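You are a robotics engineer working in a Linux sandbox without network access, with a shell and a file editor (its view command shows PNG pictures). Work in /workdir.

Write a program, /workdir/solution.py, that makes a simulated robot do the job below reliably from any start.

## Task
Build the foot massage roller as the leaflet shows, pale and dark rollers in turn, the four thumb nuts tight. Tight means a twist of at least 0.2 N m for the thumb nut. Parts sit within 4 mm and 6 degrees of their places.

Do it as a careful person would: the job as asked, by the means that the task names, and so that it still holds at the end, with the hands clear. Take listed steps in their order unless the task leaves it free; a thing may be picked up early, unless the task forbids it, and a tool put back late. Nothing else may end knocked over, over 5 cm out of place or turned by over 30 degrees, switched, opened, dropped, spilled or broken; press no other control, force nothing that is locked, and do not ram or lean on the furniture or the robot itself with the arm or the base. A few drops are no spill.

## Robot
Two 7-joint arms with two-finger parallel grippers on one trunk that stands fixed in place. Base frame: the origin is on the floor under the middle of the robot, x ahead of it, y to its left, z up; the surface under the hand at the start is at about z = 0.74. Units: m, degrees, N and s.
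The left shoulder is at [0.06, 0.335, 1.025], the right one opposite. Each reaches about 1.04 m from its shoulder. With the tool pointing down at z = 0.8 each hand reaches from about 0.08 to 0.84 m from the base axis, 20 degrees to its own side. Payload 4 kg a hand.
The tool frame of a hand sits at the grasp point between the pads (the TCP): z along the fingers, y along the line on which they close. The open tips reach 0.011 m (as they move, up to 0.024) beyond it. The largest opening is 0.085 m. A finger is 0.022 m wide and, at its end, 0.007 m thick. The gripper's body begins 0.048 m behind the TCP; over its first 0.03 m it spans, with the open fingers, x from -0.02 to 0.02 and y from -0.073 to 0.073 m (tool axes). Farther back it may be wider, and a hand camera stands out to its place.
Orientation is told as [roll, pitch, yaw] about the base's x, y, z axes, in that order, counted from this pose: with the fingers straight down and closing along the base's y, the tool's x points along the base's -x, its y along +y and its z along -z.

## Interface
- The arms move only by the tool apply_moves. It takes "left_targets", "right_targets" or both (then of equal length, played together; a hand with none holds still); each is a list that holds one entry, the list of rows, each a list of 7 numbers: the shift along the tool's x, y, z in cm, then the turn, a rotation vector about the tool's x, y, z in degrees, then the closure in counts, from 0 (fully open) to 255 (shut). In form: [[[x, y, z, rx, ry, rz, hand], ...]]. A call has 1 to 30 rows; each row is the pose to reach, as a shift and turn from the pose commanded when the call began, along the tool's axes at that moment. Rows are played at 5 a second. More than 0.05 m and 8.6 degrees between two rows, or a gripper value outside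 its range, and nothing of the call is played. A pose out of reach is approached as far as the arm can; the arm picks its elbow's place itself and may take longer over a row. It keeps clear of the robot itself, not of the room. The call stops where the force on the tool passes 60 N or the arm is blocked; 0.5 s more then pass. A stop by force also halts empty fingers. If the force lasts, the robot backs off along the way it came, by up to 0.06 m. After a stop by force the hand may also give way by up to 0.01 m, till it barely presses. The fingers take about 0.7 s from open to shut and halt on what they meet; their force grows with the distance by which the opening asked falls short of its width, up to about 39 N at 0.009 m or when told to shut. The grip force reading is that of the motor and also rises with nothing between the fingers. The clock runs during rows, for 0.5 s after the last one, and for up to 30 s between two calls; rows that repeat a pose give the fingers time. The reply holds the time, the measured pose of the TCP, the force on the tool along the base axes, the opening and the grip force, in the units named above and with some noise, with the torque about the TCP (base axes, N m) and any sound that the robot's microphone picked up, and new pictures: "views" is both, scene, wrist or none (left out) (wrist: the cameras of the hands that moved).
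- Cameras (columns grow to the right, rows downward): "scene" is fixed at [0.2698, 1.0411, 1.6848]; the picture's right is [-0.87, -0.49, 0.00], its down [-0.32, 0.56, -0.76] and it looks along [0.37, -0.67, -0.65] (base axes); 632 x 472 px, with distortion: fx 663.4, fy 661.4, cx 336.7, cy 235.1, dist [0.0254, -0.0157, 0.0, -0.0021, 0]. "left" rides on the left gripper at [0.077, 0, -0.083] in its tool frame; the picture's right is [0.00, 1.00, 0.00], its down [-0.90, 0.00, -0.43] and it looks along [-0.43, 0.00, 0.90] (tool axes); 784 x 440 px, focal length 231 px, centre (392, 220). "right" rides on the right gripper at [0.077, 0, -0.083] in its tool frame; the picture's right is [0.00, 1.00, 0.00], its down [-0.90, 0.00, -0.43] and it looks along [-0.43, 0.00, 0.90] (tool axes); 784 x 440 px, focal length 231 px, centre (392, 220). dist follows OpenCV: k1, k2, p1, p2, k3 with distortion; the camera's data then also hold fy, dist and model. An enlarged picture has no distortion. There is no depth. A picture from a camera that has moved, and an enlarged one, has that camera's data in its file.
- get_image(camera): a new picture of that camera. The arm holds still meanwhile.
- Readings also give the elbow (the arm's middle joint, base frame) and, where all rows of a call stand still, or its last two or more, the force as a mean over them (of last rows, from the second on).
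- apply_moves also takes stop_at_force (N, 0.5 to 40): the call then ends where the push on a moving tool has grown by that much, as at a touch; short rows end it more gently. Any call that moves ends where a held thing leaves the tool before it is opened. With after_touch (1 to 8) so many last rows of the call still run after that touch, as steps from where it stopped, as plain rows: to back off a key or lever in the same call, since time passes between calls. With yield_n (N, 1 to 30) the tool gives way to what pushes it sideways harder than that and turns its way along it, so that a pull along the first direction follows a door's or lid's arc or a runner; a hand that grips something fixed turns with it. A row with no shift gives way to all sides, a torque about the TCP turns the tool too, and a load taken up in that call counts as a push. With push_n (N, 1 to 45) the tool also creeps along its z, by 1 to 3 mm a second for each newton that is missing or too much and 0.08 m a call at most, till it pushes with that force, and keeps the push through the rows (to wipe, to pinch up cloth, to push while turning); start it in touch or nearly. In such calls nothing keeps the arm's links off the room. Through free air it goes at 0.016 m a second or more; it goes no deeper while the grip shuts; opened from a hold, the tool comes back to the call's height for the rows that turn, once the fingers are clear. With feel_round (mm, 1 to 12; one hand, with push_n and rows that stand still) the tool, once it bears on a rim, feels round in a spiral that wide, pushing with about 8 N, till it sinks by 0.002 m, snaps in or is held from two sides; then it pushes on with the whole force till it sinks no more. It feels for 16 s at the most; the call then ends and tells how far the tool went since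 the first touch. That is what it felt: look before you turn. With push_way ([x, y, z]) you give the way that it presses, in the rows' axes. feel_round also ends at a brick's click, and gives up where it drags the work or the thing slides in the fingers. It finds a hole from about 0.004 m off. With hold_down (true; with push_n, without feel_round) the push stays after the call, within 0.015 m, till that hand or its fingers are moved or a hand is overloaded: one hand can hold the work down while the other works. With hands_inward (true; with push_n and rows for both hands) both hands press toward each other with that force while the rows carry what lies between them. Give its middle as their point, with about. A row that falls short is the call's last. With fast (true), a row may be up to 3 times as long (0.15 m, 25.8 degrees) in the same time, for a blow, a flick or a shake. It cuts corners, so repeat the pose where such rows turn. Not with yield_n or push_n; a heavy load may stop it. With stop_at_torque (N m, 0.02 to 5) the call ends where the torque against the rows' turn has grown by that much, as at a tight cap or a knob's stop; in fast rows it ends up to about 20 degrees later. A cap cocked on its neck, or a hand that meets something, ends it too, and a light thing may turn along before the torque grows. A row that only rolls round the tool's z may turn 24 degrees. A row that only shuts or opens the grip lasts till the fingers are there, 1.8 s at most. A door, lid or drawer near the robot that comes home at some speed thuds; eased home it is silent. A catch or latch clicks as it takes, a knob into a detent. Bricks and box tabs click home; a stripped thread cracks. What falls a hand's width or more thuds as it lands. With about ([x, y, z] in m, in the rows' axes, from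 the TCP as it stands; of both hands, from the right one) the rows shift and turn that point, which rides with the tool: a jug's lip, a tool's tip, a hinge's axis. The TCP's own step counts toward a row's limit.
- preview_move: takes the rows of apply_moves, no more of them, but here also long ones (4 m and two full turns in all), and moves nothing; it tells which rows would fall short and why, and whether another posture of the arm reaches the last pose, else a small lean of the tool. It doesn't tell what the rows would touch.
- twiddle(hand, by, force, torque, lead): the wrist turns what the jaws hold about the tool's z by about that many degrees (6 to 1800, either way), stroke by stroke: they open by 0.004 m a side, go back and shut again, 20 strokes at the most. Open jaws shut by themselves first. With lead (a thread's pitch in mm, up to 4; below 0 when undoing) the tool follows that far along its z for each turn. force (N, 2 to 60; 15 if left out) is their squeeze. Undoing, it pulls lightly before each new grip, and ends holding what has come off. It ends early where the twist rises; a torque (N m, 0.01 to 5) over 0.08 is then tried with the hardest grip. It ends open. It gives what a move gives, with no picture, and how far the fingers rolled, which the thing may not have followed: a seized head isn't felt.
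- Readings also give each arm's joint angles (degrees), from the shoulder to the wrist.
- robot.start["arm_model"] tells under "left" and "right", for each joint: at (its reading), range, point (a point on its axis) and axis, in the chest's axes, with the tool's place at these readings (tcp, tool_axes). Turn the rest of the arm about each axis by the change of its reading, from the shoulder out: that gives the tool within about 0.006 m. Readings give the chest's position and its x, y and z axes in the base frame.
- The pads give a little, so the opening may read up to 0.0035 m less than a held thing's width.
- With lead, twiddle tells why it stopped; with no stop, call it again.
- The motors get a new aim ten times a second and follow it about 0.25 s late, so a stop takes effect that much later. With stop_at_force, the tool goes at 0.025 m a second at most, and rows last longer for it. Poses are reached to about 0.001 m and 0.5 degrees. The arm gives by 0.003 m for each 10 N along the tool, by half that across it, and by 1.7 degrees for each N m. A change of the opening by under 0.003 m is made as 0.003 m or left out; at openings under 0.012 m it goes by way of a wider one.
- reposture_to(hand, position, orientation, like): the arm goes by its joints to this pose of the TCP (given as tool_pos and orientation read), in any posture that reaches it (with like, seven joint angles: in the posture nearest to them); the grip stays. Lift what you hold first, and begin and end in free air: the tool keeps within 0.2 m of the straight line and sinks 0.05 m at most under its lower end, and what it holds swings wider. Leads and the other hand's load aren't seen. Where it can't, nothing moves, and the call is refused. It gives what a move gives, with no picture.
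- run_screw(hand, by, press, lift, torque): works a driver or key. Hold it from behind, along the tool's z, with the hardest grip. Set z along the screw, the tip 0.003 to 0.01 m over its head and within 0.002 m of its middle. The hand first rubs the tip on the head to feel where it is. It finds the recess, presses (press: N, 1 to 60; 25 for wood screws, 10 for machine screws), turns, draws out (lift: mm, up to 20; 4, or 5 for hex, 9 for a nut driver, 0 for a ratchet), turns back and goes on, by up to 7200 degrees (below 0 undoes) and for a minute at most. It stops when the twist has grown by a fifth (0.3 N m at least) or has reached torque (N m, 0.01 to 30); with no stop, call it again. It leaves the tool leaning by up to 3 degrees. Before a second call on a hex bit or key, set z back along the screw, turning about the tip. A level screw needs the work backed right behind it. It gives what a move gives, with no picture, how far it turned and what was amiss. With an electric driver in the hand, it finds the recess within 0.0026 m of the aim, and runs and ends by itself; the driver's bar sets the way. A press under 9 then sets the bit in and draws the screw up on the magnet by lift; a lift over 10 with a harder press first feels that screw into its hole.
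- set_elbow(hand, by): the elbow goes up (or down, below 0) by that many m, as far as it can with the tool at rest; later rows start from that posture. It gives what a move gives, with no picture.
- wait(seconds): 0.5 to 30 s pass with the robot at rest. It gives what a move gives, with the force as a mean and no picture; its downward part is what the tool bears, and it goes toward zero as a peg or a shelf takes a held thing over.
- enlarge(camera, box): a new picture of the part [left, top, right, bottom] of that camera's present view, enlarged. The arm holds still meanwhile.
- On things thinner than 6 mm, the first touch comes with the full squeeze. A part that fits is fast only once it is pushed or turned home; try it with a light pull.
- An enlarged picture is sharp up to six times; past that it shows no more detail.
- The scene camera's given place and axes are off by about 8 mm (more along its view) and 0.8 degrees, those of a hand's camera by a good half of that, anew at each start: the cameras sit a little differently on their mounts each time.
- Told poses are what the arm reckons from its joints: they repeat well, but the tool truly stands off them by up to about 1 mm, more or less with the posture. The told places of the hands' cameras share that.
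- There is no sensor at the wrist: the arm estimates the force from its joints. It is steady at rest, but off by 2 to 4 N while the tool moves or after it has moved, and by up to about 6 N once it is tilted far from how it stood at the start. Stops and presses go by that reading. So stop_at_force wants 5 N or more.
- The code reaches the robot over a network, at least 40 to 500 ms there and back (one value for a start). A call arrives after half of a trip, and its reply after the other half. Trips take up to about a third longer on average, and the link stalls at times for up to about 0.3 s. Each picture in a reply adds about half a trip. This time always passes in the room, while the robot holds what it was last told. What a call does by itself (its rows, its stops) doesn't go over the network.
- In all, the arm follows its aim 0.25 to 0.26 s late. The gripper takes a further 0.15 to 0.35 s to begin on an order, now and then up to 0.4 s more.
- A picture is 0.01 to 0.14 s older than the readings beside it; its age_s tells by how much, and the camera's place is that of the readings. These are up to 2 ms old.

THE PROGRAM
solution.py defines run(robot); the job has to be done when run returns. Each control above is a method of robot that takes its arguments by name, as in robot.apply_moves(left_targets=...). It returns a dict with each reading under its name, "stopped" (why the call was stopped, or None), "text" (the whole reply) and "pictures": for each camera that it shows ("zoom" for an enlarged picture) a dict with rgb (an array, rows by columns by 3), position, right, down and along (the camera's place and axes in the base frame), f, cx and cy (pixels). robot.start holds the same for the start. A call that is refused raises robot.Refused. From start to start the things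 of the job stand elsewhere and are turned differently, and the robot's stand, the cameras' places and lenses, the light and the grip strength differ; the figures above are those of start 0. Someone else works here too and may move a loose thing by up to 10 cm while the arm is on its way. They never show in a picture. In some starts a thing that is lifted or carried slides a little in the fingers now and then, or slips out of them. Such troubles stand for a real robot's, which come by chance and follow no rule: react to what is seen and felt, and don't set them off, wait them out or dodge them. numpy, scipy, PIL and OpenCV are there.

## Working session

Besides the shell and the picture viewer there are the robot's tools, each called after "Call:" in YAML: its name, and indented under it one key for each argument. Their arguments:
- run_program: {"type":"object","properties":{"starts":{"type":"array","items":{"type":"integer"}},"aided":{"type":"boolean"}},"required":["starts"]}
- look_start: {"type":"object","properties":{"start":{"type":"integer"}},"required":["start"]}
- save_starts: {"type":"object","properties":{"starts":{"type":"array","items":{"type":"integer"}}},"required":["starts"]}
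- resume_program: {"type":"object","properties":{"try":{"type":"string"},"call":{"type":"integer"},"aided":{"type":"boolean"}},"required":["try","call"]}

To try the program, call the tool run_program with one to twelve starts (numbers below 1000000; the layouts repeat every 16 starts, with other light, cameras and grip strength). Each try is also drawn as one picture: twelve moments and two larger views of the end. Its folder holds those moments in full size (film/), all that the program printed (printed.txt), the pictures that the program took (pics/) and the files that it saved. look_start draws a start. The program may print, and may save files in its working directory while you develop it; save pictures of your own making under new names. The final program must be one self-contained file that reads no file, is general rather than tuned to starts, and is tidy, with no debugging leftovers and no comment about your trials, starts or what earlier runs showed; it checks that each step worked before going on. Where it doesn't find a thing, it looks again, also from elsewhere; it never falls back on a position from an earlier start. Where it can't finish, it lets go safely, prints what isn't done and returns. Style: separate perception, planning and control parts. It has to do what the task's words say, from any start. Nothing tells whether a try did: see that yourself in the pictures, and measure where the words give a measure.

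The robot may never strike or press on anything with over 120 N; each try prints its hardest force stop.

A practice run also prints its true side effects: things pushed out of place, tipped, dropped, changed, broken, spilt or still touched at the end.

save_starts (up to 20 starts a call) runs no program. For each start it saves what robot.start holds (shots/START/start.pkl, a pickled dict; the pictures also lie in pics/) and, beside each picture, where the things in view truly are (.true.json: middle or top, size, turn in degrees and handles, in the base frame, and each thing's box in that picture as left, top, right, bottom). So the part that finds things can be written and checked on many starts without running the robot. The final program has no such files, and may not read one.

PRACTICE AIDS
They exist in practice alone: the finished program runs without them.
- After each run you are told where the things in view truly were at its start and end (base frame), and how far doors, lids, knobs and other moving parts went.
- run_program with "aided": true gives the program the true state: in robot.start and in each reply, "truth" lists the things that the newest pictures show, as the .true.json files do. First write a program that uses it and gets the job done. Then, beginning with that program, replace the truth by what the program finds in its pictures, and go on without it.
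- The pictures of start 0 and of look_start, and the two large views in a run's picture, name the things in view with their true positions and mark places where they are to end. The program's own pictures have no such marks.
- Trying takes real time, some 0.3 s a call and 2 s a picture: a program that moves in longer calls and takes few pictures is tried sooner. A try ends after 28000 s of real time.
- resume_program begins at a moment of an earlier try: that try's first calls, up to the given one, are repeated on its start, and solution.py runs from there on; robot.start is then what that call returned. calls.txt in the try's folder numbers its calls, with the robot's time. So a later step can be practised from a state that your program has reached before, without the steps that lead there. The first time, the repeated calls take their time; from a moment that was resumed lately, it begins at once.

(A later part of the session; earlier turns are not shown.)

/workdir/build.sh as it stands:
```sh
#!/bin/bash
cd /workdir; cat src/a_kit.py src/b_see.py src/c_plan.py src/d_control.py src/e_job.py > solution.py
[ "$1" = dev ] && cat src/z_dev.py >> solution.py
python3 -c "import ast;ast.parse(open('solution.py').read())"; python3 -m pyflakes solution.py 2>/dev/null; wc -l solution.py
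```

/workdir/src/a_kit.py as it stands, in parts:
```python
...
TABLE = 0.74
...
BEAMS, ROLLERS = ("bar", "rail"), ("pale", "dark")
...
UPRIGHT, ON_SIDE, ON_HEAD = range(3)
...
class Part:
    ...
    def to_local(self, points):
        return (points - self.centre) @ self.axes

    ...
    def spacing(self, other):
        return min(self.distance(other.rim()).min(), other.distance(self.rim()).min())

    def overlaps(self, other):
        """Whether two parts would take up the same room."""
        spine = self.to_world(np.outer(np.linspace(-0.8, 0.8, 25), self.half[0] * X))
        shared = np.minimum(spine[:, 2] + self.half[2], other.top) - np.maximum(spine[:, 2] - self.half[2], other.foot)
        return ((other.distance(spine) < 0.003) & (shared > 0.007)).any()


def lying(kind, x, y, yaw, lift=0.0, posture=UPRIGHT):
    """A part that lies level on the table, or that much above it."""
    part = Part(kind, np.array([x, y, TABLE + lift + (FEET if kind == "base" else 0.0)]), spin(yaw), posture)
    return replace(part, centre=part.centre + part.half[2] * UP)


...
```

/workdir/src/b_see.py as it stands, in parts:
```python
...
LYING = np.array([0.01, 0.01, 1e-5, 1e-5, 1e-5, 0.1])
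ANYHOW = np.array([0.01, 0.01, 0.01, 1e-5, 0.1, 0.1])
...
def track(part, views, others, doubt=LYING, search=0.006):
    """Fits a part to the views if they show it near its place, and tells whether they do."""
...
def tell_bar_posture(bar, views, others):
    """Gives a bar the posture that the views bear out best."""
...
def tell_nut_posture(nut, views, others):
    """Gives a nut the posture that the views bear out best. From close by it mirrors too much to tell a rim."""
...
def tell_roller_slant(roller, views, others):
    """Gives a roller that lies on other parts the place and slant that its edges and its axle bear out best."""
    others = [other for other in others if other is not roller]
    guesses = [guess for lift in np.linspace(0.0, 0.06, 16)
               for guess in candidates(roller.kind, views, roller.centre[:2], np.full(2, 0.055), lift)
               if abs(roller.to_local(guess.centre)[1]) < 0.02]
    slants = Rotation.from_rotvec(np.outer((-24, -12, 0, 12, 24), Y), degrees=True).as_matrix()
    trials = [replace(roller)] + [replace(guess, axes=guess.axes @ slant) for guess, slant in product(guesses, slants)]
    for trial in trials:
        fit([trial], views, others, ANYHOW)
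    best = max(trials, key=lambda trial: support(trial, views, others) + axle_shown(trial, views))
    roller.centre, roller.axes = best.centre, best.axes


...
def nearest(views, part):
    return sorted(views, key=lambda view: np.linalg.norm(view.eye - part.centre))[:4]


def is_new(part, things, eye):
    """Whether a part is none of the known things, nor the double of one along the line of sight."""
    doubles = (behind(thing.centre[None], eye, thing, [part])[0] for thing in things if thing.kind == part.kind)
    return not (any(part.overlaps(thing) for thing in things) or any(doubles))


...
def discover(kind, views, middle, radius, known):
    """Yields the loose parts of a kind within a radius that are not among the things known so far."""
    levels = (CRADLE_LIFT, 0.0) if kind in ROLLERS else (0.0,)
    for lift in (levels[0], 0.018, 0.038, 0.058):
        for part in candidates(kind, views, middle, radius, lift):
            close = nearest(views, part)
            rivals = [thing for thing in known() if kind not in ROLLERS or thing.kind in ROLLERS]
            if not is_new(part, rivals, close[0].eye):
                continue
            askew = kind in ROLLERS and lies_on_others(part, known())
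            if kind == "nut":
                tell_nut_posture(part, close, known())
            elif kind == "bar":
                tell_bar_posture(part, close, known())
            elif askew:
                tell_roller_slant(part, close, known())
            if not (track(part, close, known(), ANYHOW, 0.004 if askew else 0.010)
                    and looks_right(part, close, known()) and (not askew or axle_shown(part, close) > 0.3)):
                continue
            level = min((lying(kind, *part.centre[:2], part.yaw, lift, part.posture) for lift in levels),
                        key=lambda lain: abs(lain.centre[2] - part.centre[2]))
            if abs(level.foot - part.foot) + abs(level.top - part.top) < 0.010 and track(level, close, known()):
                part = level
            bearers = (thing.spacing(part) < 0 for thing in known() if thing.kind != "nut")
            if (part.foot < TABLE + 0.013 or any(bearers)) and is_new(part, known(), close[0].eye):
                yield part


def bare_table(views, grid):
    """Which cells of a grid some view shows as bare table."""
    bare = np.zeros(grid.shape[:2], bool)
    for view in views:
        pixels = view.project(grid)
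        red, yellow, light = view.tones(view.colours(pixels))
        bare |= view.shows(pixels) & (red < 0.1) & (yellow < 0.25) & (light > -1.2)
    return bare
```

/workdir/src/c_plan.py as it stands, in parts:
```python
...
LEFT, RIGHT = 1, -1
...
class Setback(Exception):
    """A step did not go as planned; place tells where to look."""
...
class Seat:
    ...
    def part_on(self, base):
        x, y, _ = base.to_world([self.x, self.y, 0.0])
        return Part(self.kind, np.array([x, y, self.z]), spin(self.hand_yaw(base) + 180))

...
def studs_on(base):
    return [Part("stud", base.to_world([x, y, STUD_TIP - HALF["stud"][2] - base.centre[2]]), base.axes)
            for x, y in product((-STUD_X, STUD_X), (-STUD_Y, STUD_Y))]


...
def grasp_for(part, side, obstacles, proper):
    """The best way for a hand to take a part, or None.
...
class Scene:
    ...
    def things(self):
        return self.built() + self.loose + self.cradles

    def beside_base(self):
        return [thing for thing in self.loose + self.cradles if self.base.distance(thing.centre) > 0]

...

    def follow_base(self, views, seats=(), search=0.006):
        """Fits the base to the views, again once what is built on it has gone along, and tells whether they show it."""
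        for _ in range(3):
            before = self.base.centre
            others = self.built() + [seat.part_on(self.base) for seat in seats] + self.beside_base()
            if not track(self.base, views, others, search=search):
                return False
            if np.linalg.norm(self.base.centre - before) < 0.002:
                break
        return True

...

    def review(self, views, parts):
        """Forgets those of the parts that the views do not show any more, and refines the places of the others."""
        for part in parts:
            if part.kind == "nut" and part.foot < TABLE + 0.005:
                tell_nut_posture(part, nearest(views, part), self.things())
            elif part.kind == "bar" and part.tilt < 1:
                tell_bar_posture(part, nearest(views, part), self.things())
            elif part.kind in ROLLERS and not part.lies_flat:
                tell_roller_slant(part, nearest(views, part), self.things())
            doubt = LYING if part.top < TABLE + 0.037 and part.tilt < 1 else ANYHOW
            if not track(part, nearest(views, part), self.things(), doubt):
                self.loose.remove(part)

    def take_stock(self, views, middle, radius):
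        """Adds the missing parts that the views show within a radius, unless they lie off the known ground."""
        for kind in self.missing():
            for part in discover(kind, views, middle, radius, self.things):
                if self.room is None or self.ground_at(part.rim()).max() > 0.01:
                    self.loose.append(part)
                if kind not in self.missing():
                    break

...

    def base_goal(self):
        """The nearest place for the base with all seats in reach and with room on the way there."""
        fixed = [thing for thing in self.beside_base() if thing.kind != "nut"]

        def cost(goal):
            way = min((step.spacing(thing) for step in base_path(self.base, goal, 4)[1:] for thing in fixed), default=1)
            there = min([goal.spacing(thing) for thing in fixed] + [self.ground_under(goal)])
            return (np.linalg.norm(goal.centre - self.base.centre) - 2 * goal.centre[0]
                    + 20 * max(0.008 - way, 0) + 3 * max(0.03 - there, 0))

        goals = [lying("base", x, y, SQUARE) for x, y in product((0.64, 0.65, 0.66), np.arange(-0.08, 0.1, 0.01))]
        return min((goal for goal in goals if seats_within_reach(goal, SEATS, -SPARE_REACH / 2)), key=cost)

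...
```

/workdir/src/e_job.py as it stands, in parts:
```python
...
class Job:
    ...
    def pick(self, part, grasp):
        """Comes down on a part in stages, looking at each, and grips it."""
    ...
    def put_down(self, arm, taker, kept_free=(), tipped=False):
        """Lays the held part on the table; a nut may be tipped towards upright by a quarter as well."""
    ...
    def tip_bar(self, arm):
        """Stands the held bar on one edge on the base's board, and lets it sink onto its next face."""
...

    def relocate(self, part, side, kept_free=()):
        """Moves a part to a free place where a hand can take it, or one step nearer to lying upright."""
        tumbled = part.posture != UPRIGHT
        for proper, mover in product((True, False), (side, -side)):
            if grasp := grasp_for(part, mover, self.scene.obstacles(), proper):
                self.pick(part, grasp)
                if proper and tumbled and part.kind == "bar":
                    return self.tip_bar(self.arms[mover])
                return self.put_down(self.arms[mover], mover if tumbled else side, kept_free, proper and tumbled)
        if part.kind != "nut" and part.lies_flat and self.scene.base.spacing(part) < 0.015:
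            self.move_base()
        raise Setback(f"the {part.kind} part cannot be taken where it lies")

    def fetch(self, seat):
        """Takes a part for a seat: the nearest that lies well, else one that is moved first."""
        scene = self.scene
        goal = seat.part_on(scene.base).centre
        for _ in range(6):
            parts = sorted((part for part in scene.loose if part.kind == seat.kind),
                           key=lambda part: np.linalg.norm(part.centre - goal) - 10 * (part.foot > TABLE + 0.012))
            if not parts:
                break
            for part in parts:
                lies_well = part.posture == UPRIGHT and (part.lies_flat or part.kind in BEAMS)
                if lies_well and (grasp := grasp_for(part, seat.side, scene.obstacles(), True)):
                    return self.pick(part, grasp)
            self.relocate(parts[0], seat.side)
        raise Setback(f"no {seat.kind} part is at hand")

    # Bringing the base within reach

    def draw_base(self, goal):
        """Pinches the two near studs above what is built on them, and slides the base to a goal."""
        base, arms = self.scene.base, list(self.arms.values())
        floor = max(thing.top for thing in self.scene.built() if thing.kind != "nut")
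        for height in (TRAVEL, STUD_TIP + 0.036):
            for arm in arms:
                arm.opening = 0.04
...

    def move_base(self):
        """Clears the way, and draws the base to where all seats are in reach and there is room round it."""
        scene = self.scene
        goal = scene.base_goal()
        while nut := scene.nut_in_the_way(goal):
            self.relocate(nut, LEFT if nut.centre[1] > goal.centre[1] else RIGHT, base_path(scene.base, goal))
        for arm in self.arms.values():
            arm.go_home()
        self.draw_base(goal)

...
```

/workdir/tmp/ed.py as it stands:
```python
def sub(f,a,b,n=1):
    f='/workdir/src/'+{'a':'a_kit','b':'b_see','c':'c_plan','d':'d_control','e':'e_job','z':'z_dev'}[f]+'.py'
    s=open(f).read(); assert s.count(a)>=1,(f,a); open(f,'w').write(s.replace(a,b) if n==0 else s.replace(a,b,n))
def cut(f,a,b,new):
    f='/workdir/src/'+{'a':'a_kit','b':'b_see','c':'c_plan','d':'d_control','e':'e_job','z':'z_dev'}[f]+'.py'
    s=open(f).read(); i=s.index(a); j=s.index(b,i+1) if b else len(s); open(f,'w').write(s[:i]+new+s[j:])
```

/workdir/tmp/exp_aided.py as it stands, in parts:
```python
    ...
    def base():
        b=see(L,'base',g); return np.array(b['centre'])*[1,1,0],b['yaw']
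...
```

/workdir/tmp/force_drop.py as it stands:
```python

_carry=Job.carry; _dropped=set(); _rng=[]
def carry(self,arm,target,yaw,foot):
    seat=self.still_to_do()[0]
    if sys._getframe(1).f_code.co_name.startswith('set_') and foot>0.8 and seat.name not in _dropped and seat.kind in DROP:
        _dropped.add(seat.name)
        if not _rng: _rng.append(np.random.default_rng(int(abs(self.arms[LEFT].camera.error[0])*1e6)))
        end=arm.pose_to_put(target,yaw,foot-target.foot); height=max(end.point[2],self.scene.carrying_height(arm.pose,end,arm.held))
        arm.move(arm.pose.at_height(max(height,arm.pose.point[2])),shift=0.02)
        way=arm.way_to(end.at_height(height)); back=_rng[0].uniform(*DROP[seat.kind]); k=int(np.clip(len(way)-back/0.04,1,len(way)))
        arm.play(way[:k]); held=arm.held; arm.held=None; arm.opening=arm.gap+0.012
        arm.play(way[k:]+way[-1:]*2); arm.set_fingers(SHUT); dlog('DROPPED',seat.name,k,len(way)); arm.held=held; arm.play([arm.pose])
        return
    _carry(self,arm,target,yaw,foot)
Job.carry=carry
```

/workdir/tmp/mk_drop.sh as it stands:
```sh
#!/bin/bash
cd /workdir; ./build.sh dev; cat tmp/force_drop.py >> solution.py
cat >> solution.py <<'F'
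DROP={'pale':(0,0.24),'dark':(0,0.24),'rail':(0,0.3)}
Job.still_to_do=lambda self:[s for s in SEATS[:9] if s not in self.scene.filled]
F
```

```bash
cd /workdir/tmp; python3 - <<'E'
from ed import *
cut('b','''            level = min((lying(kind''','''def bare_table''','''            borne = any(thing.spacing(part) < 0 for thing in known() if thing.kind != "nut")
            level = min((lying(kind, *part.centre[:2], part.yaw, lift, part.posture) for lift in levels),
                        key=lambda lain: abs(lain.centre[2] - part.centre[2]))
            off_level = abs(level.foot - part.foot) + abs(level.top - part.top)
            if off_level < (0.026 if kind == "nut" and not borne else 0.010) and track(level, close, known()):
                part = level
            if (borne or abs(part.foot - TABLE - 0.004) < 0.009) and is_new(part, known(), close[0].eye):
                yield part


''')
sub('c','''    def follow_base(''','''    def next_parts(self, seat):
        """The parts to deal with for a seat: those that have fallen on the base, else those of its kind, best first."""
        goal = seat.part_on(self.base).centre
        fallen = [part for part in self.loose if not part.lies_flat and self.base.spacing(part) < 0]
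        return fallen or sorted((part for part in self.loose if part.kind == seat.kind),
                                key=lambda part: (part.lies_flat, np.linalg.norm(part.centre - goal)))

    def follow_base(''')
sub('c','''    def base_goal(self):
        """The nearest place for the base with all seats in reach and with room on the way there."""
        fixed = [thing for thing in self.beside_base() if thing.kind != "nut"]
''','''    def base_goal(self, hemmed_in):
        """The nearest place for the base with all seats in reach, room on the way, and room to take a hemmed-in part."""
        fixed = [thing for thing in self.beside_base() if thing.kind != "nut"]

        def hinders(goal):
            there = [goal, *studs_on(goal), *(seat.part_on(goal) for seat in self.filled), *fixed]
            return bool(hemmed_in) and not any(grasp_for(hemmed_in, side, there, False) for side in (LEFT, RIGHT))
''')
sub('c','''+ 3 * max(0.03 - there, 0))''','''+ 3 * max(0.03 - there, 0) + 0.15 * hinders(goal))''')
cut('e','''    def relocate(''','''    # Bringing the base''','''    def relocate(self, part, side, kept_free=()):
        """Moves a part to a free place where a hand can take it, or one step nearer to lying upright.

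        At need a finger goes in between two rollers, or the base is drawn aside.
        """
        tumbled, everything = part.posture != UPRIGHT, self.scene.obstacles()
        unyielding = [thing for thing in everything if thing.kind not in ROLLERS or part.kind not in ROLLERS]
        for obstacles, proper, mover in product((everything, unyielding), (True, False), (side, -side)):
            if grasp := grasp_for(part, mover, obstacles, proper):
                self.pick(part, grasp)
                if proper and tumbled and part.kind == "bar":
                    return self.tip_bar(self.arms[mover])
                return self.put_down(self.arms[mover], mover if tumbled else side, kept_free, proper and tumbled)
        if part.kind != "nut" and part.lies_flat and self.scene.base.spacing(part) < 0.04:
            self.move_base(part)
        raise Setback(f"the {part.kind} part cannot be taken where it lies")

    def fetch(self, seat):
        """Takes a part for a seat: the nearest that lies well, else one that is moved first."""
        for _ in range(8):
            if not (parts := self.scene.next_parts(seat)):
                break
            for part in parts:
                fits = part.kind == seat.kind and part.posture == UPRIGHT and (part.lies_flat or part.kind in BEAMS)
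                if fits and (grasp := grasp_for(part, seat.side, self.scene.obstacles(), True)):
                    return self.pick(part, grasp)
            self.relocate(parts[0], seat.side)
        raise Setback(f"no {seat.kind} part is at hand")

''')
sub('e','def move_base(self):','def move_base(self, hemmed_in=None):')
sub('e','goal = scene.base_goal()','goal = scene.base_goal(hemmed_in)')
E
cd ..; ./build.sh dev; awk 'length>120{print FILENAME": "FNR}' src/[a-e]*.py; cd runs; grep -E "DROPPED|recover|discover|review| fill |put_down|draw_base| pick [a-z]+\[" 044_start207/log.txt | sed 's/Grasp.*grip=Grip([^)]*),//; s/np.float64//; s/moved.*px [0-9.]*//' | cut -c1-130 | awk '/DROPPED/{f=1} f' | grep -vE "(discover|review) (nut|bar|rail)" | head -n 64 | tail -n 38
```

```text
1807 solution.py
src/c_plan.py: 403
#282 t583 recover the pale part slipped out
#288 t591   discover pale ok [666.  -45.1 789.6] tilt 23.2 sup 0.62  err[ 0.  -0.1  0.6] dyaw -3.4 truetilt 25
#288 t591 fill pale roller in notch 5
#291 t604 pick pale[666.  -45.1 789.6] -2  yaw=(-182.39478039954975), pitch=25.0, shift=0.0, spare=0.014)
#298 t613 put_down right   
#302 t624 pick pale[ 740. -190.  754.] 1  yaw=(-179.44809398379505), pitch=25.0, shift=0.0, spare=0.014)
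#304 t627 recover the pale part is not where it was
#308 t634   review dark ok [ 679.1 -301.   762. ] tilt 0.0 sup 0.64  err[ 0.1 -1.   0. ] dyaw 0.4 truetilt 0
#308 t634   review dark ok [ 704.8 -344.9  762. ] tilt 0.0 sup 0.88  err[ 0.8 -1.9  0. ] dyaw 0.4 truetilt 0
#308 t634   review pale ok [ 740.2 -180.9  754. ] tilt 0.0 sup 0.39  err[ 0.2 -3.9 -1. ] dyaw 2.1 truetilt 39
#308 t634 fill pale roller in notch 5
#311 t640 pick pale[ 740.2 -180.9  754. ] 3  yaw=(-176.94432110415622), pitch=25.0, shift=0.0, spare=0.014)
#329 t667 fill dark roller in notch 2
#332 t673 pick dark[ 679.1 -301.   762. ] 30  yaw=(-149.64371817560112), pitch=25.0, shift=0.0, spare=0.014)
#343 t692 DROPPED dark roller in notch 2 10 11
#344 t692 recover the dark part slipped out
#359 t725   review dark ok [ 704.9 -344.6  762. ] tilt 0.0 sup 0.72  err[ 0.9 -1.6  0. ] dyaw 0.2 truetilt 0
#379 t781 fill dark roller in notch 2
#382 t794 pick dark[ 704.9 -344.6  762. ] 30  yaw=(-149.75638403390812), pitch=25.0, shift=0.0, spare=0.014)
#392 t813 recover the right arm fell short
#393 t815 recover the right arm fell short
#394 t815 put_down right 
#404 t839   review dark ok [580.7 233.1 754. ] tilt 0.0 sup 0.76  err[-0.3  1.1 -1. ] dyaw 1.0 truetilt 0
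#413 t860   review dark ok [580.2 233.4 754. ] tilt 0.0 sup 0.75  err[-0.8  1.4 -1. ] dyaw 1.1 truetilt 0
#423 t891   discover dark ok [ 448.8 -158.6  788.3] tilt 3.6 sup 0.51  err[-201.2 -309.6    6.3] dyaw -2.2 truetilt 112
#433 t918   discover dark ok [651.3 152.  785.4] tilt 2.3 sup 0.96  err[1.3 1.  3.4] dyaw 0.3 truetilt 112
#433 t918 fill dark roller in notch 2
#436 t933 pick dark[580.2 233.4 754. ] 1  yaw=(-178.94146832784904), pitch=25.0, shift=0.0, spare=0.014)
#446 t948 recover the right arm fell short
#447 t950 recover the right arm fell short
#448 t951 put_down right 
#459 t975   review dark ok [799.8  41.9 754. ] tilt 0.0 sup 0.72  err[0.8 1.9 0. ] dyaw 0.0 truetilt 0
#459 t975   discover dark ok [448.5  -5.5 753.3] tilt 11.0 sup 0.49  err[-201.5 -156.5  -28.7] dyaw 4.8 truetilt 112
#468 t997   review dark ok [800.2  41.1 754. ] tilt 0.0 sup 0.71  err[1.2 1.1 0. ] dyaw 0.1 truetilt 0
#478 t1027   discover dark ok [ 447.6 -156.7  784.7] tilt 2.2 sup 0.59  err[-202.4 -307.7    2.7] dyaw 2.3 truetilt 112
#488 t1054   discover dark ok [650.1 152.  782.5] tilt 0.1 sup 1.00  err[0.1 1.  0.5] dyaw 1.0 truetilt 112
#488 t1054 fill dark roller in notch 2
#491 t1067 pick dark[800.2  41.1 754. ] 0  yaw=(-179.94116726629042), pitch=25.0, shift=0.0, spare=0.014)
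```

```bash
cd /workdir/runs; grep -E "DROPPED|recover|discover|review| fill |put_down|draw_base| pick [a-z]+\[|seated (pale|dark)" 044_start207/log.txt | sed 's/Grasp.*grip=Grip([^)]*),//; s/np.float64//; s/moved.*px [0-9.]*//' | cut -c1-130 | awk '/DROPPED/{f=1} f' | grep -vE "(discover|review) (nut|bar|rail)" | head -n 30
```

```text
#146 t320 DROPPED pale roller in notch 1 7 9
#147 t320 recover the pale part slipped out
#153 t333   discover pale ok [646.  133.8 798. ] tilt 5.9 sup 0.57  err[-0.   0.8  0. ] dyaw 12.5 truetilt 113
#153 t333 fill pale roller in notch 1
#157 t351 pick pale[ 628.2 -214.4  762. ] 31  yaw=(-149.2398590737584), pitch=25.0, shift=0.0, spare=0.014)
#167 t368 recover the right arm fell short
#168 t369 recover the right arm fell short
#169 t370 put_down right 
#180 t393   review pale ok [644.7 132.8 796.3] tilt 0.2 sup 0.62  err[-1.3  0.8 -1.7] dyaw 12.4 truetilt 113
#180 t393 fill pale roller in notch 1
#184 t409 pick pale[800.  40. 754.] -0  yaw=(-180.097910685951), pitch=25.0, shift=0.0, spare=0.014)
#202 t437   seated pale ok [651.1 149.5 782.4] tilt 1.4 sup 0.63  err[ 0.1 -1.5  0.4] dyaw 0.0 truetilt 1
#202 t437 fill pale roller in notch 3
#205 t442 pick pale[ 653.6 -257.8  762. ] 30  yaw=(-149.50260793168752), pitch=25.0, shift=0.0, spare=0.014)
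#215 t459 DROPPED pale roller in notch 3 6 8
#216 t460 recover the pale part slipped out
#222 t473   review pale ok [650.  153.  782.7] tilt 3.8 sup 0.93  err[-1.   2.   0.7] dyaw -4.2 truetilt 1
#222 t473   discover pale ok [651.   38.  793.6] tilt 1.5 sup 0.64  err[0.  1.  1.6] dyaw 0.2 truetilt 0
#222 t473 fill pale roller in notch 3
#226 t496 pick pale[651.   38.  793.6] 4  yaw=(-175.83374599587037), pitch=25.0, shift=0.0, spare=0.014)
#233 t505 put_down right   
#237 t514 pick pale[800.  40. 754.] 0  yaw=(-179.7889039364251), pitch=25.0, shift=0.0, spare=0.014)
#258 t542   seated pale ok [652.1  49.4 782.7] tilt 0.2 sup 0.59  err[0.1 0.4 0.7] dyaw 0.5 truetilt 0
#258 t542 fill pale roller in notch 5
#261 t546 pick pale[650.  153.  782.7] -5  yaw=(-185.20278391351525), pitch=25.0, shift=0.0, spare=0.014)
#266 t555 put_down right   
#270 t566 pick pale[800.   0. 754.] 0  yaw=(-179.78008216586375), pitch=25.0, shift=0.0, spare=0.014)
#281 t582 DROPPED pale roller in notch 5 1 4
#282 t583 recover the pale part slipped out
#288 t591   discover pale ok [666.  -45.1 789.6] tilt 23.2 sup 0.62  err[ 0.  -0.1  0.6] dyaw -3.4 truetilt 25
```

View /workdir/runs/044_start207/film.png

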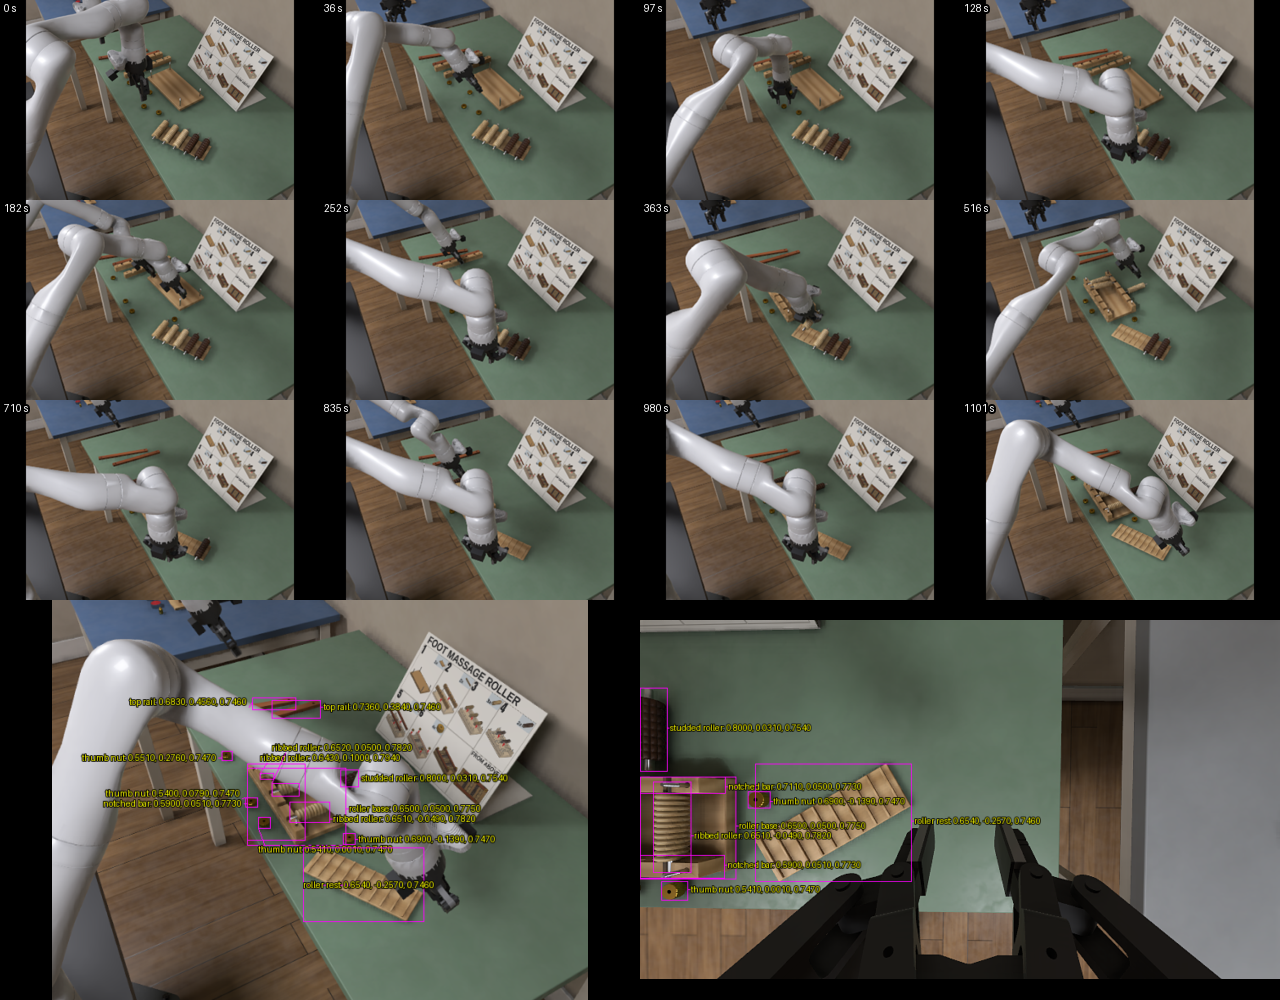

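```bash
cd /workdir/tmp; python3 - <<'E'
from ed import *
cut('c','''    def review(self''','''    def take_stock(''','''    def review(self, views, parts):
        """Forgets those of the parts that the views do not show any more, and refines the places of the others."""
        for part in parts:
            close, others = nearest(views, part), [thing for thing in self.things() if thing is not part]
            if part.kind == "nut" and part.foot < TABLE + 0.005:
                tell_nut_posture(part, close, others)
            elif part.kind == "bar" and part.tilt < 1:
                tell_bar_posture(part, close, others)
            elif part.kind in ROLLERS and not part.lies_flat:
                tell_roller_slant(part, close, others)
            doubt = LYING if part.top < TABLE + 0.037 and part.tilt < 1 else ANYHOW
            if not track(part, close, others, doubt) or any(
                    part.overlaps(thing) for thing in others if thing.kind == part.kind):
                self.loose.remove(part)

''')
sub('b','''               if abs(roller.to_local(guess.centre)[1]) < 0.02]''','''               if abs(roller.to_local(guess.centre)[1]) < 0.02
               and not any(guess.overlaps(other) for other in others if other.kind in ROLLERS)]''')
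sub('c','''        """The nearest place for the base with all seats in reach, room on the way, and room to take a hemmed-in part."""''','''        """The nearest place for the base with all seats in reach, and room on the way and at a hemmed-in part."""''')
E
cd ..; tmp/mk_drop.sh; awk 'length>120{print FILENAME": "FNR}' src/[a-e]*.py
```

```text
1810 solution.py
```

Call:
run_program:
  starts: [202,204,207,208,209,211]
  aided: true

```text
start 202: the program ran to its end; ended at 1878 s after 703 calls; force stops 0; side effects: none; picture: runs/045_start202/film.png
truly, at the start (base frame, m): roller base middle [0.738, 0.033, 0.775], turned -82.0 degrees; notched bar middle [0.74, 0.247, 0.755], turned -11.0 degrees; top rail middle [0.722, 0.389, 0.746], turned 0.0 degrees; notched bar middle [0.719, 0.324, 0.755], turned 4.0 degrees; top rail middle [0.75, 0.459, 0.746], turned -13.0 degrees; ribbed roller middle [0.781, -0.17, 0.762], turned -93.0 degrees; studded roller middle [0.773, -0.32, 0.762], turned -93.0 degrees; ribbed roller middle [0.778, -0.22, 0.762], turned -93.0 degrees; studded roller middle [0.77, -0.37, 0.762], turned -93.0 degrees; ribbed roller middle [0.775, -0.27, 0.762], turned -93.0 degrees; thumb nut middle [0.575, 0.161, 0.747], turned 169.0 degrees; thumb nut middle [0.597, 0.063, 0.747], turned -175.0 degrees; thumb nut middle [0.6, 0.01, 0.747], turned -179.0 degrees; thumb nut middle [0.549, 0.044, 0.747], turned -175.0 degrees; roller rest middle [0.775, -0.27, 0.746], turned -93.0 degrees
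truly, at the end (base frame, m): roller base middle [0.643, 0.06, 0.775], turned -93.0 degrees; notched bar middle [0.703, 0.057, 0.773], turned -93.0 degrees; top rail middle [0.707, 0.173, 0.8], turned -32.0 degrees; notched bar middle [0.583, 0.064, 0.773], turned -92.0 degrees; top rail middle [0.713, 0.056, 0.807], turned -97.0 degrees; ribbed roller middle [0.648, 0.16, 0.782], turned -93.0 degrees; studded roller middle [0.646, 0.111, 0.782], turned 87.0 degrees; ribbed roller middle [0.64, -0.04, 0.782], turned 87.0 degrees; studded roller middle [0.642, 0.011, 0.782], turned 87.0 degrees; ribbed roller middle [0.642, 0.061, 0.782], turned -93.0 degrees; thumb nut middle [0.539, 0.159, 0.747], turned -176.0 degrees; thumb nut middle [0.539, 0.099, 0.747], turned -144.0 degrees; thumb nut middle [0.54, -0.01, 0.747], turned 166.0 degrees; thumb nut middle [0.54, 0.05, 0.747], turned 171.0 degrees; roller rest middle [0.775, -0.27, 0.746], turned -93.0 degrees
pale roller in notch 1: the pale part slipped out
pale roller in notch 3: the pale part slipped out
pale roller in notch 5: the pale part cannot be taken where it lies
pale roller in notch 5: the pale part slipped out
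dark roller in notch 2: the dark part slipped out
dark roller in notch 2: the dark part is not where it was
dark roller in notch 4: the dark part slipped out
far rail: the rail part slipped out
far rail: the base is not where it was
far rail: the base is not where it was
far rail: the base is not where it was
far rail: the base is not where it was
far rail: the base is not where it was
far rail: the base is not where it was
Not done: far rail, near rail.
clock 1878 calls 703 cpu 346

start 204: the program ran to its end; ended at 1314 s after 537 calls; force stops 0; side effects: none; picture: runs/045_start204/film.png
truly, at the start (base frame, m): roller base middle [0.758, 0.054, 0.775], turned -85.0 degrees; notched bar middle [0.778, 0.274, 0.755], turned -1.0 degrees; top rail middle [0.836, 0.384, 0.746], turned -3.0 degrees; notched bar middle [0.686, 0.324, 0.755], turned -1.0 degrees; top rail middle [0.715, 0.483, 0.746], turned -14.0 degrees; ribbed roller middle [0.717, -0.216, 0.762], turned -115.0 degrees; studded roller middle [0.653, -0.352, 0.762], turned -115.0 degrees; ribbed roller middle [0.696, -0.262, 0.762], turned -115.0 degrees; studded roller middle [0.632, -0.397, 0.762], turned -115.0 degrees; ribbed roller middle [0.674, -0.307, 0.762], turned -115.0 degrees; thumb nut middle [0.592, 0.13, 0.747], turned -162.0 degrees; thumb nut middle [0.569, 0.043, 0.747], turned -175.0 degrees; thumb nut middle [0.632, 0.018, 0.747], turned 174.0 degrees; thumb nut middle [0.572, -0.032, 0.747], turned 155.0 degrees; roller rest middle [0.674, -0.307, 0.746], turned -115.0 degrees
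truly, at the end (base frame, m): roller base middle [0.658, 0.03, 0.775], turned -91.0 degrees; notched bar middle [0.718, 0.029, 0.773], turned -91.0 degrees; top rail middle [0.719, 0.029, 0.794], turned -91.0 degrees; notched bar middle [0.598, 0.032, 0.773], turned -91.0 degrees; top rail middle [0.599, 0.031, 0.794], turned -91.0 degrees; ribbed roller middle [0.66, 0.131, 0.782], turned -92.0 degrees; studded roller middle [0.66, 0.081, 0.782], turned 88.0 degrees; ribbed roller middle [0.657, 0.03, 0.782], turned -92.0 degrees; studded roller middle [0.658, -0.02, 0.782], turned -92.0 degrees; ribbed roller middle [0.657, -0.07, 0.782], turned 88.0 degrees; thumb nut middle [0.551, 0.09, 0.747], turned -109.0 degrees; thumb nut middle [0.551, 0.04, 0.747], turned -145.0 degrees; thumb nut middle [0.55, -0.09, 0.747], turned 143.0 degrees; thumb nut middle [0.549, -0.029, 0.747], turned 124.0 degrees; roller rest middle [0.674, -0.307, 0.746], turned -115.0 degrees
far bar: the nut part is not where it was
pale roller in notch 1: the pale part slipped out
pale roller in notch 3: the pale part slipped out
pale roller in notch 5: the pale part slipped out
pale roller in notch 5: the pale part is not where it was
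dark roller in notch 2: the dark part slipped out
dark roller in notch 4: the dark part slipped out
far rail: the rail part slipped out
near rail: the rail part slipped out
near rail: the rail part is not where it was
near rail: the rail part is not where it was
near rail: the rail part is not where it was
The foot massage roller is built.
clock 1313 calls 537 cpu 104

start 207: the program ran to its end; ended at 1160 s after 563 calls; force stops 0; side effects: none; picture: runs/045_start207/film.png
truly, at the start (base frame, m): roller base middle [0.798, 0.05, 0.775], turned -84.0 degrees; notched bar middle [0.753, 0.267, 0.755], turned 4.0 degrees; top rail middle [0.736, 0.384, 0.746], turned -2.0 degrees; notched bar middle [0.73, 0.336, 0.755], turned 0.0 degrees; top rail middle [0.683, 0.456, 0.746], turned -12.0 degrees; ribbed roller middle [0.603, -0.171, 0.762], turned -60.0 degrees; studded roller middle [0.679, -0.3, 0.762], turned -60.0 degrees; ribbed roller middle [0.628, -0.214, 0.762], turned -60.0 degrees; studded roller middle [0.704, -0.343, 0.762], turned -60.0 degrees; ribbed roller middle [0.654, -0.257, 0.762], turned -60.0 degrees; thumb nut middle [0.611, 0.198, 0.747], turned 147.0 degrees; thumb nut middle [0.671, 0.08, 0.747], turned 174.0 degrees; thumb nut middle [0.603, 0.004, 0.747], turned -164.0 degrees; thumb nut middle [0.646, -0.066, 0.747], turned 158.0 degrees; roller rest middle [0.654, -0.257, 0.746], turned -60.0 degrees
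truly, at the end (base frame, m): roller base middle [0.648, 0.049, 0.775], turned -90.0 degrees; notched bar middle [0.708, 0.05, 0.773], turned -90.0 degrees; top rail middle [0.698, 0.049, 0.806], turned -90.0 degrees; notched bar middle [0.587, 0.049, 0.773], turned -90.0 degrees; top rail middle [0.751, 0.229, 0.746], turned 0.0 degrees; ribbed roller middle [0.646, 0.15, 0.782], turned -89.0 degrees; studded roller middle [0.646, 0.099, 0.782], turned -90.0 degrees; ribbed roller middle [0.646, 0.049, 0.782], turned -89.0 degrees; studded roller middle [0.646, -0.001, 0.782], turned 90.0 degrees; ribbed roller middle [0.646, -0.051, 0.782], turned -90.0 degrees; thumb nut middle [0.54, 0.079, 0.747], turned -156.0 degrees; thumb nut middle [0.541, 0.0, 0.747], turned 166.0 degrees; thumb nut middle [0.69, -0.139, 0.747], turned 158.0 degrees; roller rest middle [0.654, -0.257, 0.746], turned -60.0 degrees
pale roller in notch 1: the pale part slipped out
pale roller in notch 3: the pale part slipped out
pale roller in notch 5: the pale part slipped out
dark roller in notch 2: the dark part slipped out
dark roller in notch 4: the dark part slipped out
far rail: the rail part slipped out
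far rail: the rail part does not go down into its seat
far rail: the fingers did not shut on the rail part
far rail: the fingers did not shut on the rail part
far rail: the fingers did not shut on the rail part
far rail: the fingers did not shut on the rail part
far rail: the fingers did not shut on the rail part
Not done: far rail, near rail.
clock 1160 calls 563 cpu 116

start 208: the program ran to its end; ended at 1020 s after 543 calls; force stops 0; side effects: none; picture: runs/045_start208/film.png
truly, at the start (base frame, m): roller base middle [0.767, 0.057, 0.775], turned -82.0 degrees; notched bar middle [0.675, 0.272, 0.755], turned -2.0 degrees; top rail middle [0.735, 0.387, 0.746], turned 1.0 degrees; notched bar middle [0.678, 0.333, 0.755], turned -1.0 degrees; top rail middle [0.72, 0.475, 0.746], turned -10.0 degrees; ribbed roller middle [0.714, -0.171, 0.762], turned -68.0 degrees; studded roller middle [0.771, -0.31, 0.762], turned -68.0 degrees; ribbed roller middle [0.733, -0.217, 0.762], turned -68.0 degrees; studded roller middle [0.789, -0.356, 0.762], turned -68.0 degrees; ribbed roller middle [0.752, -0.264, 0.762], turned -68.0 degrees; thumb nut middle [0.594, 0.151, 0.747], turned -168.0 degrees; thumb nut middle [0.632, 0.067, 0.747], turned 177.0 degrees; thumb nut middle [0.604, 0.01, 0.747], turned -162.0 degrees; thumb nut middle [0.545, 0.075, 0.747], turned -159.0 degrees
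truly, at the end (base frame, m): roller base middle [0.641, 0.079, 0.775], turned -90.0 degrees; notched bar middle [0.702, 0.079, 0.773], turned -90.0 degrees; top rail middle [0.581, 0.079, 0.794], turned -90.0 degrees; notched bar middle [0.581, 0.078, 0.773], turned -90.0 degrees; top rail middle [0.702, 0.078, 0.794], turned -90.0 degrees; ribbed roller middle [0.643, 0.178, 0.782], turned 91.0 degrees; studded roller middle [0.641, 0.128, 0.782], turned -89.0 degrees; ribbed roller middle [0.641, 0.078, 0.782], turned -89.0 degrees; studded roller middle [0.641, 0.029, 0.782], turned 91.0 degrees; ribbed roller middle [0.641, -0.022, 0.782], turned 91.0 degrees; thumb nut middle [0.54, 0.259, 0.747], turned 164.0 degrees; thumb nut middle [0.541, -0.109, 0.747], turned -107.0 degrees; thumb nut middle [0.591, -0.119, 0.747], turned -118.0 degrees; thumb nut middle [0.541, -0.168, 0.747], turned -100.0 degrees; roller rest middle [0.752, -0.264, 0.746], turned -68.0 degrees
pale roller in notch 1: the pale part slipped out
pale roller in notch 3: the pale part slipped out
pale roller in notch 5: the pale part slipped out
pale roller in notch 5: the pale part cannot be taken where it lies
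dark roller in notch 2: the dark part slipped out
dark roller in notch 4: the dark part slipped out
far rail: the rail part slipped out
near rail: the rail part slipped out
The foot massage roller is built.
clock 1020 calls 543 cpu 79

start 209: the program ran to its end; ended at 1604 s after 645 calls; force stops 0; side effects: none; picture: runs/045_start209/film.png
truly, at the start (base frame, m): roller base middle [0.77, 0.065, 0.775], turned -100.0 degrees; notched bar middle [0.73, 0.262, 0.755], turned 1.0 degrees; top rail middle [0.767, 0.387, 0.746], turned 0.0 degrees; notched bar middle [0.773, 0.32, 0.755], turned 3.0 degrees; top rail middle [0.693, 0.471, 0.746], turned 2.0 degrees; ribbed roller middle [0.633, -0.151, 0.762], turned -65.0 degrees; studded roller middle [0.695, -0.287, 0.762], turned -65.0 degrees; ribbed roller middle [0.653, -0.196, 0.762], turned -65.0 degrees; studded roller middle [0.716, -0.332, 0.762], turned -65.0 degrees; ribbed roller middle [0.674, -0.242, 0.762], turned -65.0 degrees; thumb nut middle [0.605, 0.198, 0.747], turned 163.0 degrees; thumb nut middle [0.611, 0.126, 0.747], turned -179.0 degrees; thumb nut middle [0.591, 0.064, 0.747], turned 148.0 degrees; thumb nut middle [0.586, -0.04, 0.747], turned 176.0 degrees; roller rest middle [0.674, -0.242, 0.746], turned -65.0 degrees
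truly, at the end (base frame, m): roller base middle [0.65, 0.061, 0.775], turned -90.0 degrees; notched bar middle [0.711, 0.061, 0.773], turned -90.0 degrees; top rail middle [0.711, 0.06, 0.794], turned -90.0 degrees; notched bar middle [0.59, 0.06, 0.773], turned -90.0 degrees; top rail middle [0.569, 0.087, 0.751], turned -90.0 degrees; ribbed roller middle [0.651, 0.16, 0.782], turned -89.0 degrees; studded roller middle [0.649, 0.111, 0.782], turned -90.0 degrees; ribbed roller middle [0.65, 0.061, 0.782], turned -89.0 degrees; studded roller middle [0.652, 0.011, 0.782], turned -90.0 degrees; ribbed roller middle [0.651, -0.04, 0.782], turned -90.0 degrees; thumb nut middle [0.541, 0.199, 0.747], turned 179.0 degrees; thumb nut middle [0.541, 0.129, 0.747], turned -149.0 degrees; thumb nut middle [0.54, 0.06, 0.747], turned 178.0 degrees; thumb nut middle [0.54, -0.04, 0.747], turned 146.0 degrees; roller rest middle [0.674, -0.242, 0.746], turned -65.0 degrees
far bar: the bar part is not where it was
pale roller in notch 1: the pale part slipped out
pale roller in notch 3: the pale part slipped out
pale roller in notch 5: the pale part slipped out
dark roller in notch 2: the dark part slipped out
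dark roller in notch 4: the dark part slipped out
far rail: the rail part slipped out
near rail: the rail part slipped out
near rail: the base is not where it was
near rail: the base is not where it was
near rail: the base is not where it was
near rail: the base is not where it was
near rail: the base is not where it was
near rail: the base is not where it was
Not done: near rail.
clock 1604 calls 645 cpu 327

start 211: the program ran to its end; ended at 1143 s after 456 calls; force stops 0; side effects: none; picture: runs/045_start211/film.png
truly, at the start (base frame, m): roller base middle [0.759, 0.071, 0.775], turned -97.0 degrees; notched bar middle [0.704, 0.268, 0.755], turned 4.0 degrees; top rail middle [0.738, 0.372, 0.746], turned 2.0 degrees; notched bar middle [0.73, 0.315, 0.755], turned 0.0 degrees; top rail middle [0.678, 0.437, 0.746], turned 8.0 degrees; ribbed roller middle [0.694, -0.156, 0.762], turned -88.0 degrees; studded roller middle [0.699, -0.305, 0.762], turned -88.0 degrees; ribbed roller middle [0.696, -0.205, 0.762], turned -88.0 degrees; studded roller middle [0.7, -0.355, 0.762], turned -88.0 degrees; ribbed roller middle [0.697, -0.255, 0.762], turned -88.0 degrees; thumb nut middle [0.565, 0.129, 0.747], turned 149.0 degrees; thumb nut middle [0.617, 0.139, 0.747], turned -159.0 degrees; thumb nut middle [0.604, 0.03, 0.747], turned 157.0 degrees; thumb nut middle [0.61, -0.029, 0.747], turned -168.0 degrees; roller rest middle [0.697, -0.255, 0.746], turned -88.0 degrees
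truly, at the end (base frame, m): roller base middle [0.639, 0.081, 0.775], turned -90.0 degrees; notched bar middle [0.7, 0.079, 0.773], turned -90.0 degrees; top rail middle [0.738, 0.372, 0.746], turned 2.0 degrees; notched bar middle [0.579, 0.082, 0.773], turned -90.0 degrees; top rail middle [0.678, 0.437, 0.746], turned 8.0 degrees; ribbed roller middle [0.64, 0.181, 0.782], turned -91.0 degrees; studded roller middle [0.699, -0.305, 0.762], turned -88.0 degrees; ribbed roller middle [0.64, 0.081, 0.782], turned 89.0 degrees; studded roller middle [0.7, -0.355, 0.762], turned -88.0 degrees; ribbed roller middle [0.66, -0.108, 0.755], turned -88.0 degrees; thumb nut middle [0.601, 0.26, 0.747], turned 135.0 degrees; thumb nut middle [0.54, 0.26, 0.747], turned 167.0 degrees; thumb nut middle [0.541, -0.101, 0.747], turned -173.0 degrees; thumb nut middle [0.58, -0.14, 0.747], turned -137.0 degrees; roller rest middle [0.697, -0.255, 0.746], turned -88.0 degrees
far bar: the nut part is not where it was
pale roller in notch 1: the pale part slipped out
pale roller in notch 3: the pale part slipped out
pale roller in notch 3: the pale part slipped out
pale roller in notch 5: the pale part slipped out
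pale roller in notch 5: the base is not where it was
pale roller in notch 5: the pale part cannot be taken where it lies
pale roller in notch 5: the pale part cannot be taken where it lies
pale roller in notch 5: the pale part cannot be taken where it lies
pale roller in notch 5: the pale part cannot be taken where it lies
pale roller in notch 5: the pale part cannot be taken where it lies
Not done: pale roller in notch 5, dark roller in notch 2, dark roller in notch 4, far rail, near rail.
clock 1143 calls 456 cpu 77
```

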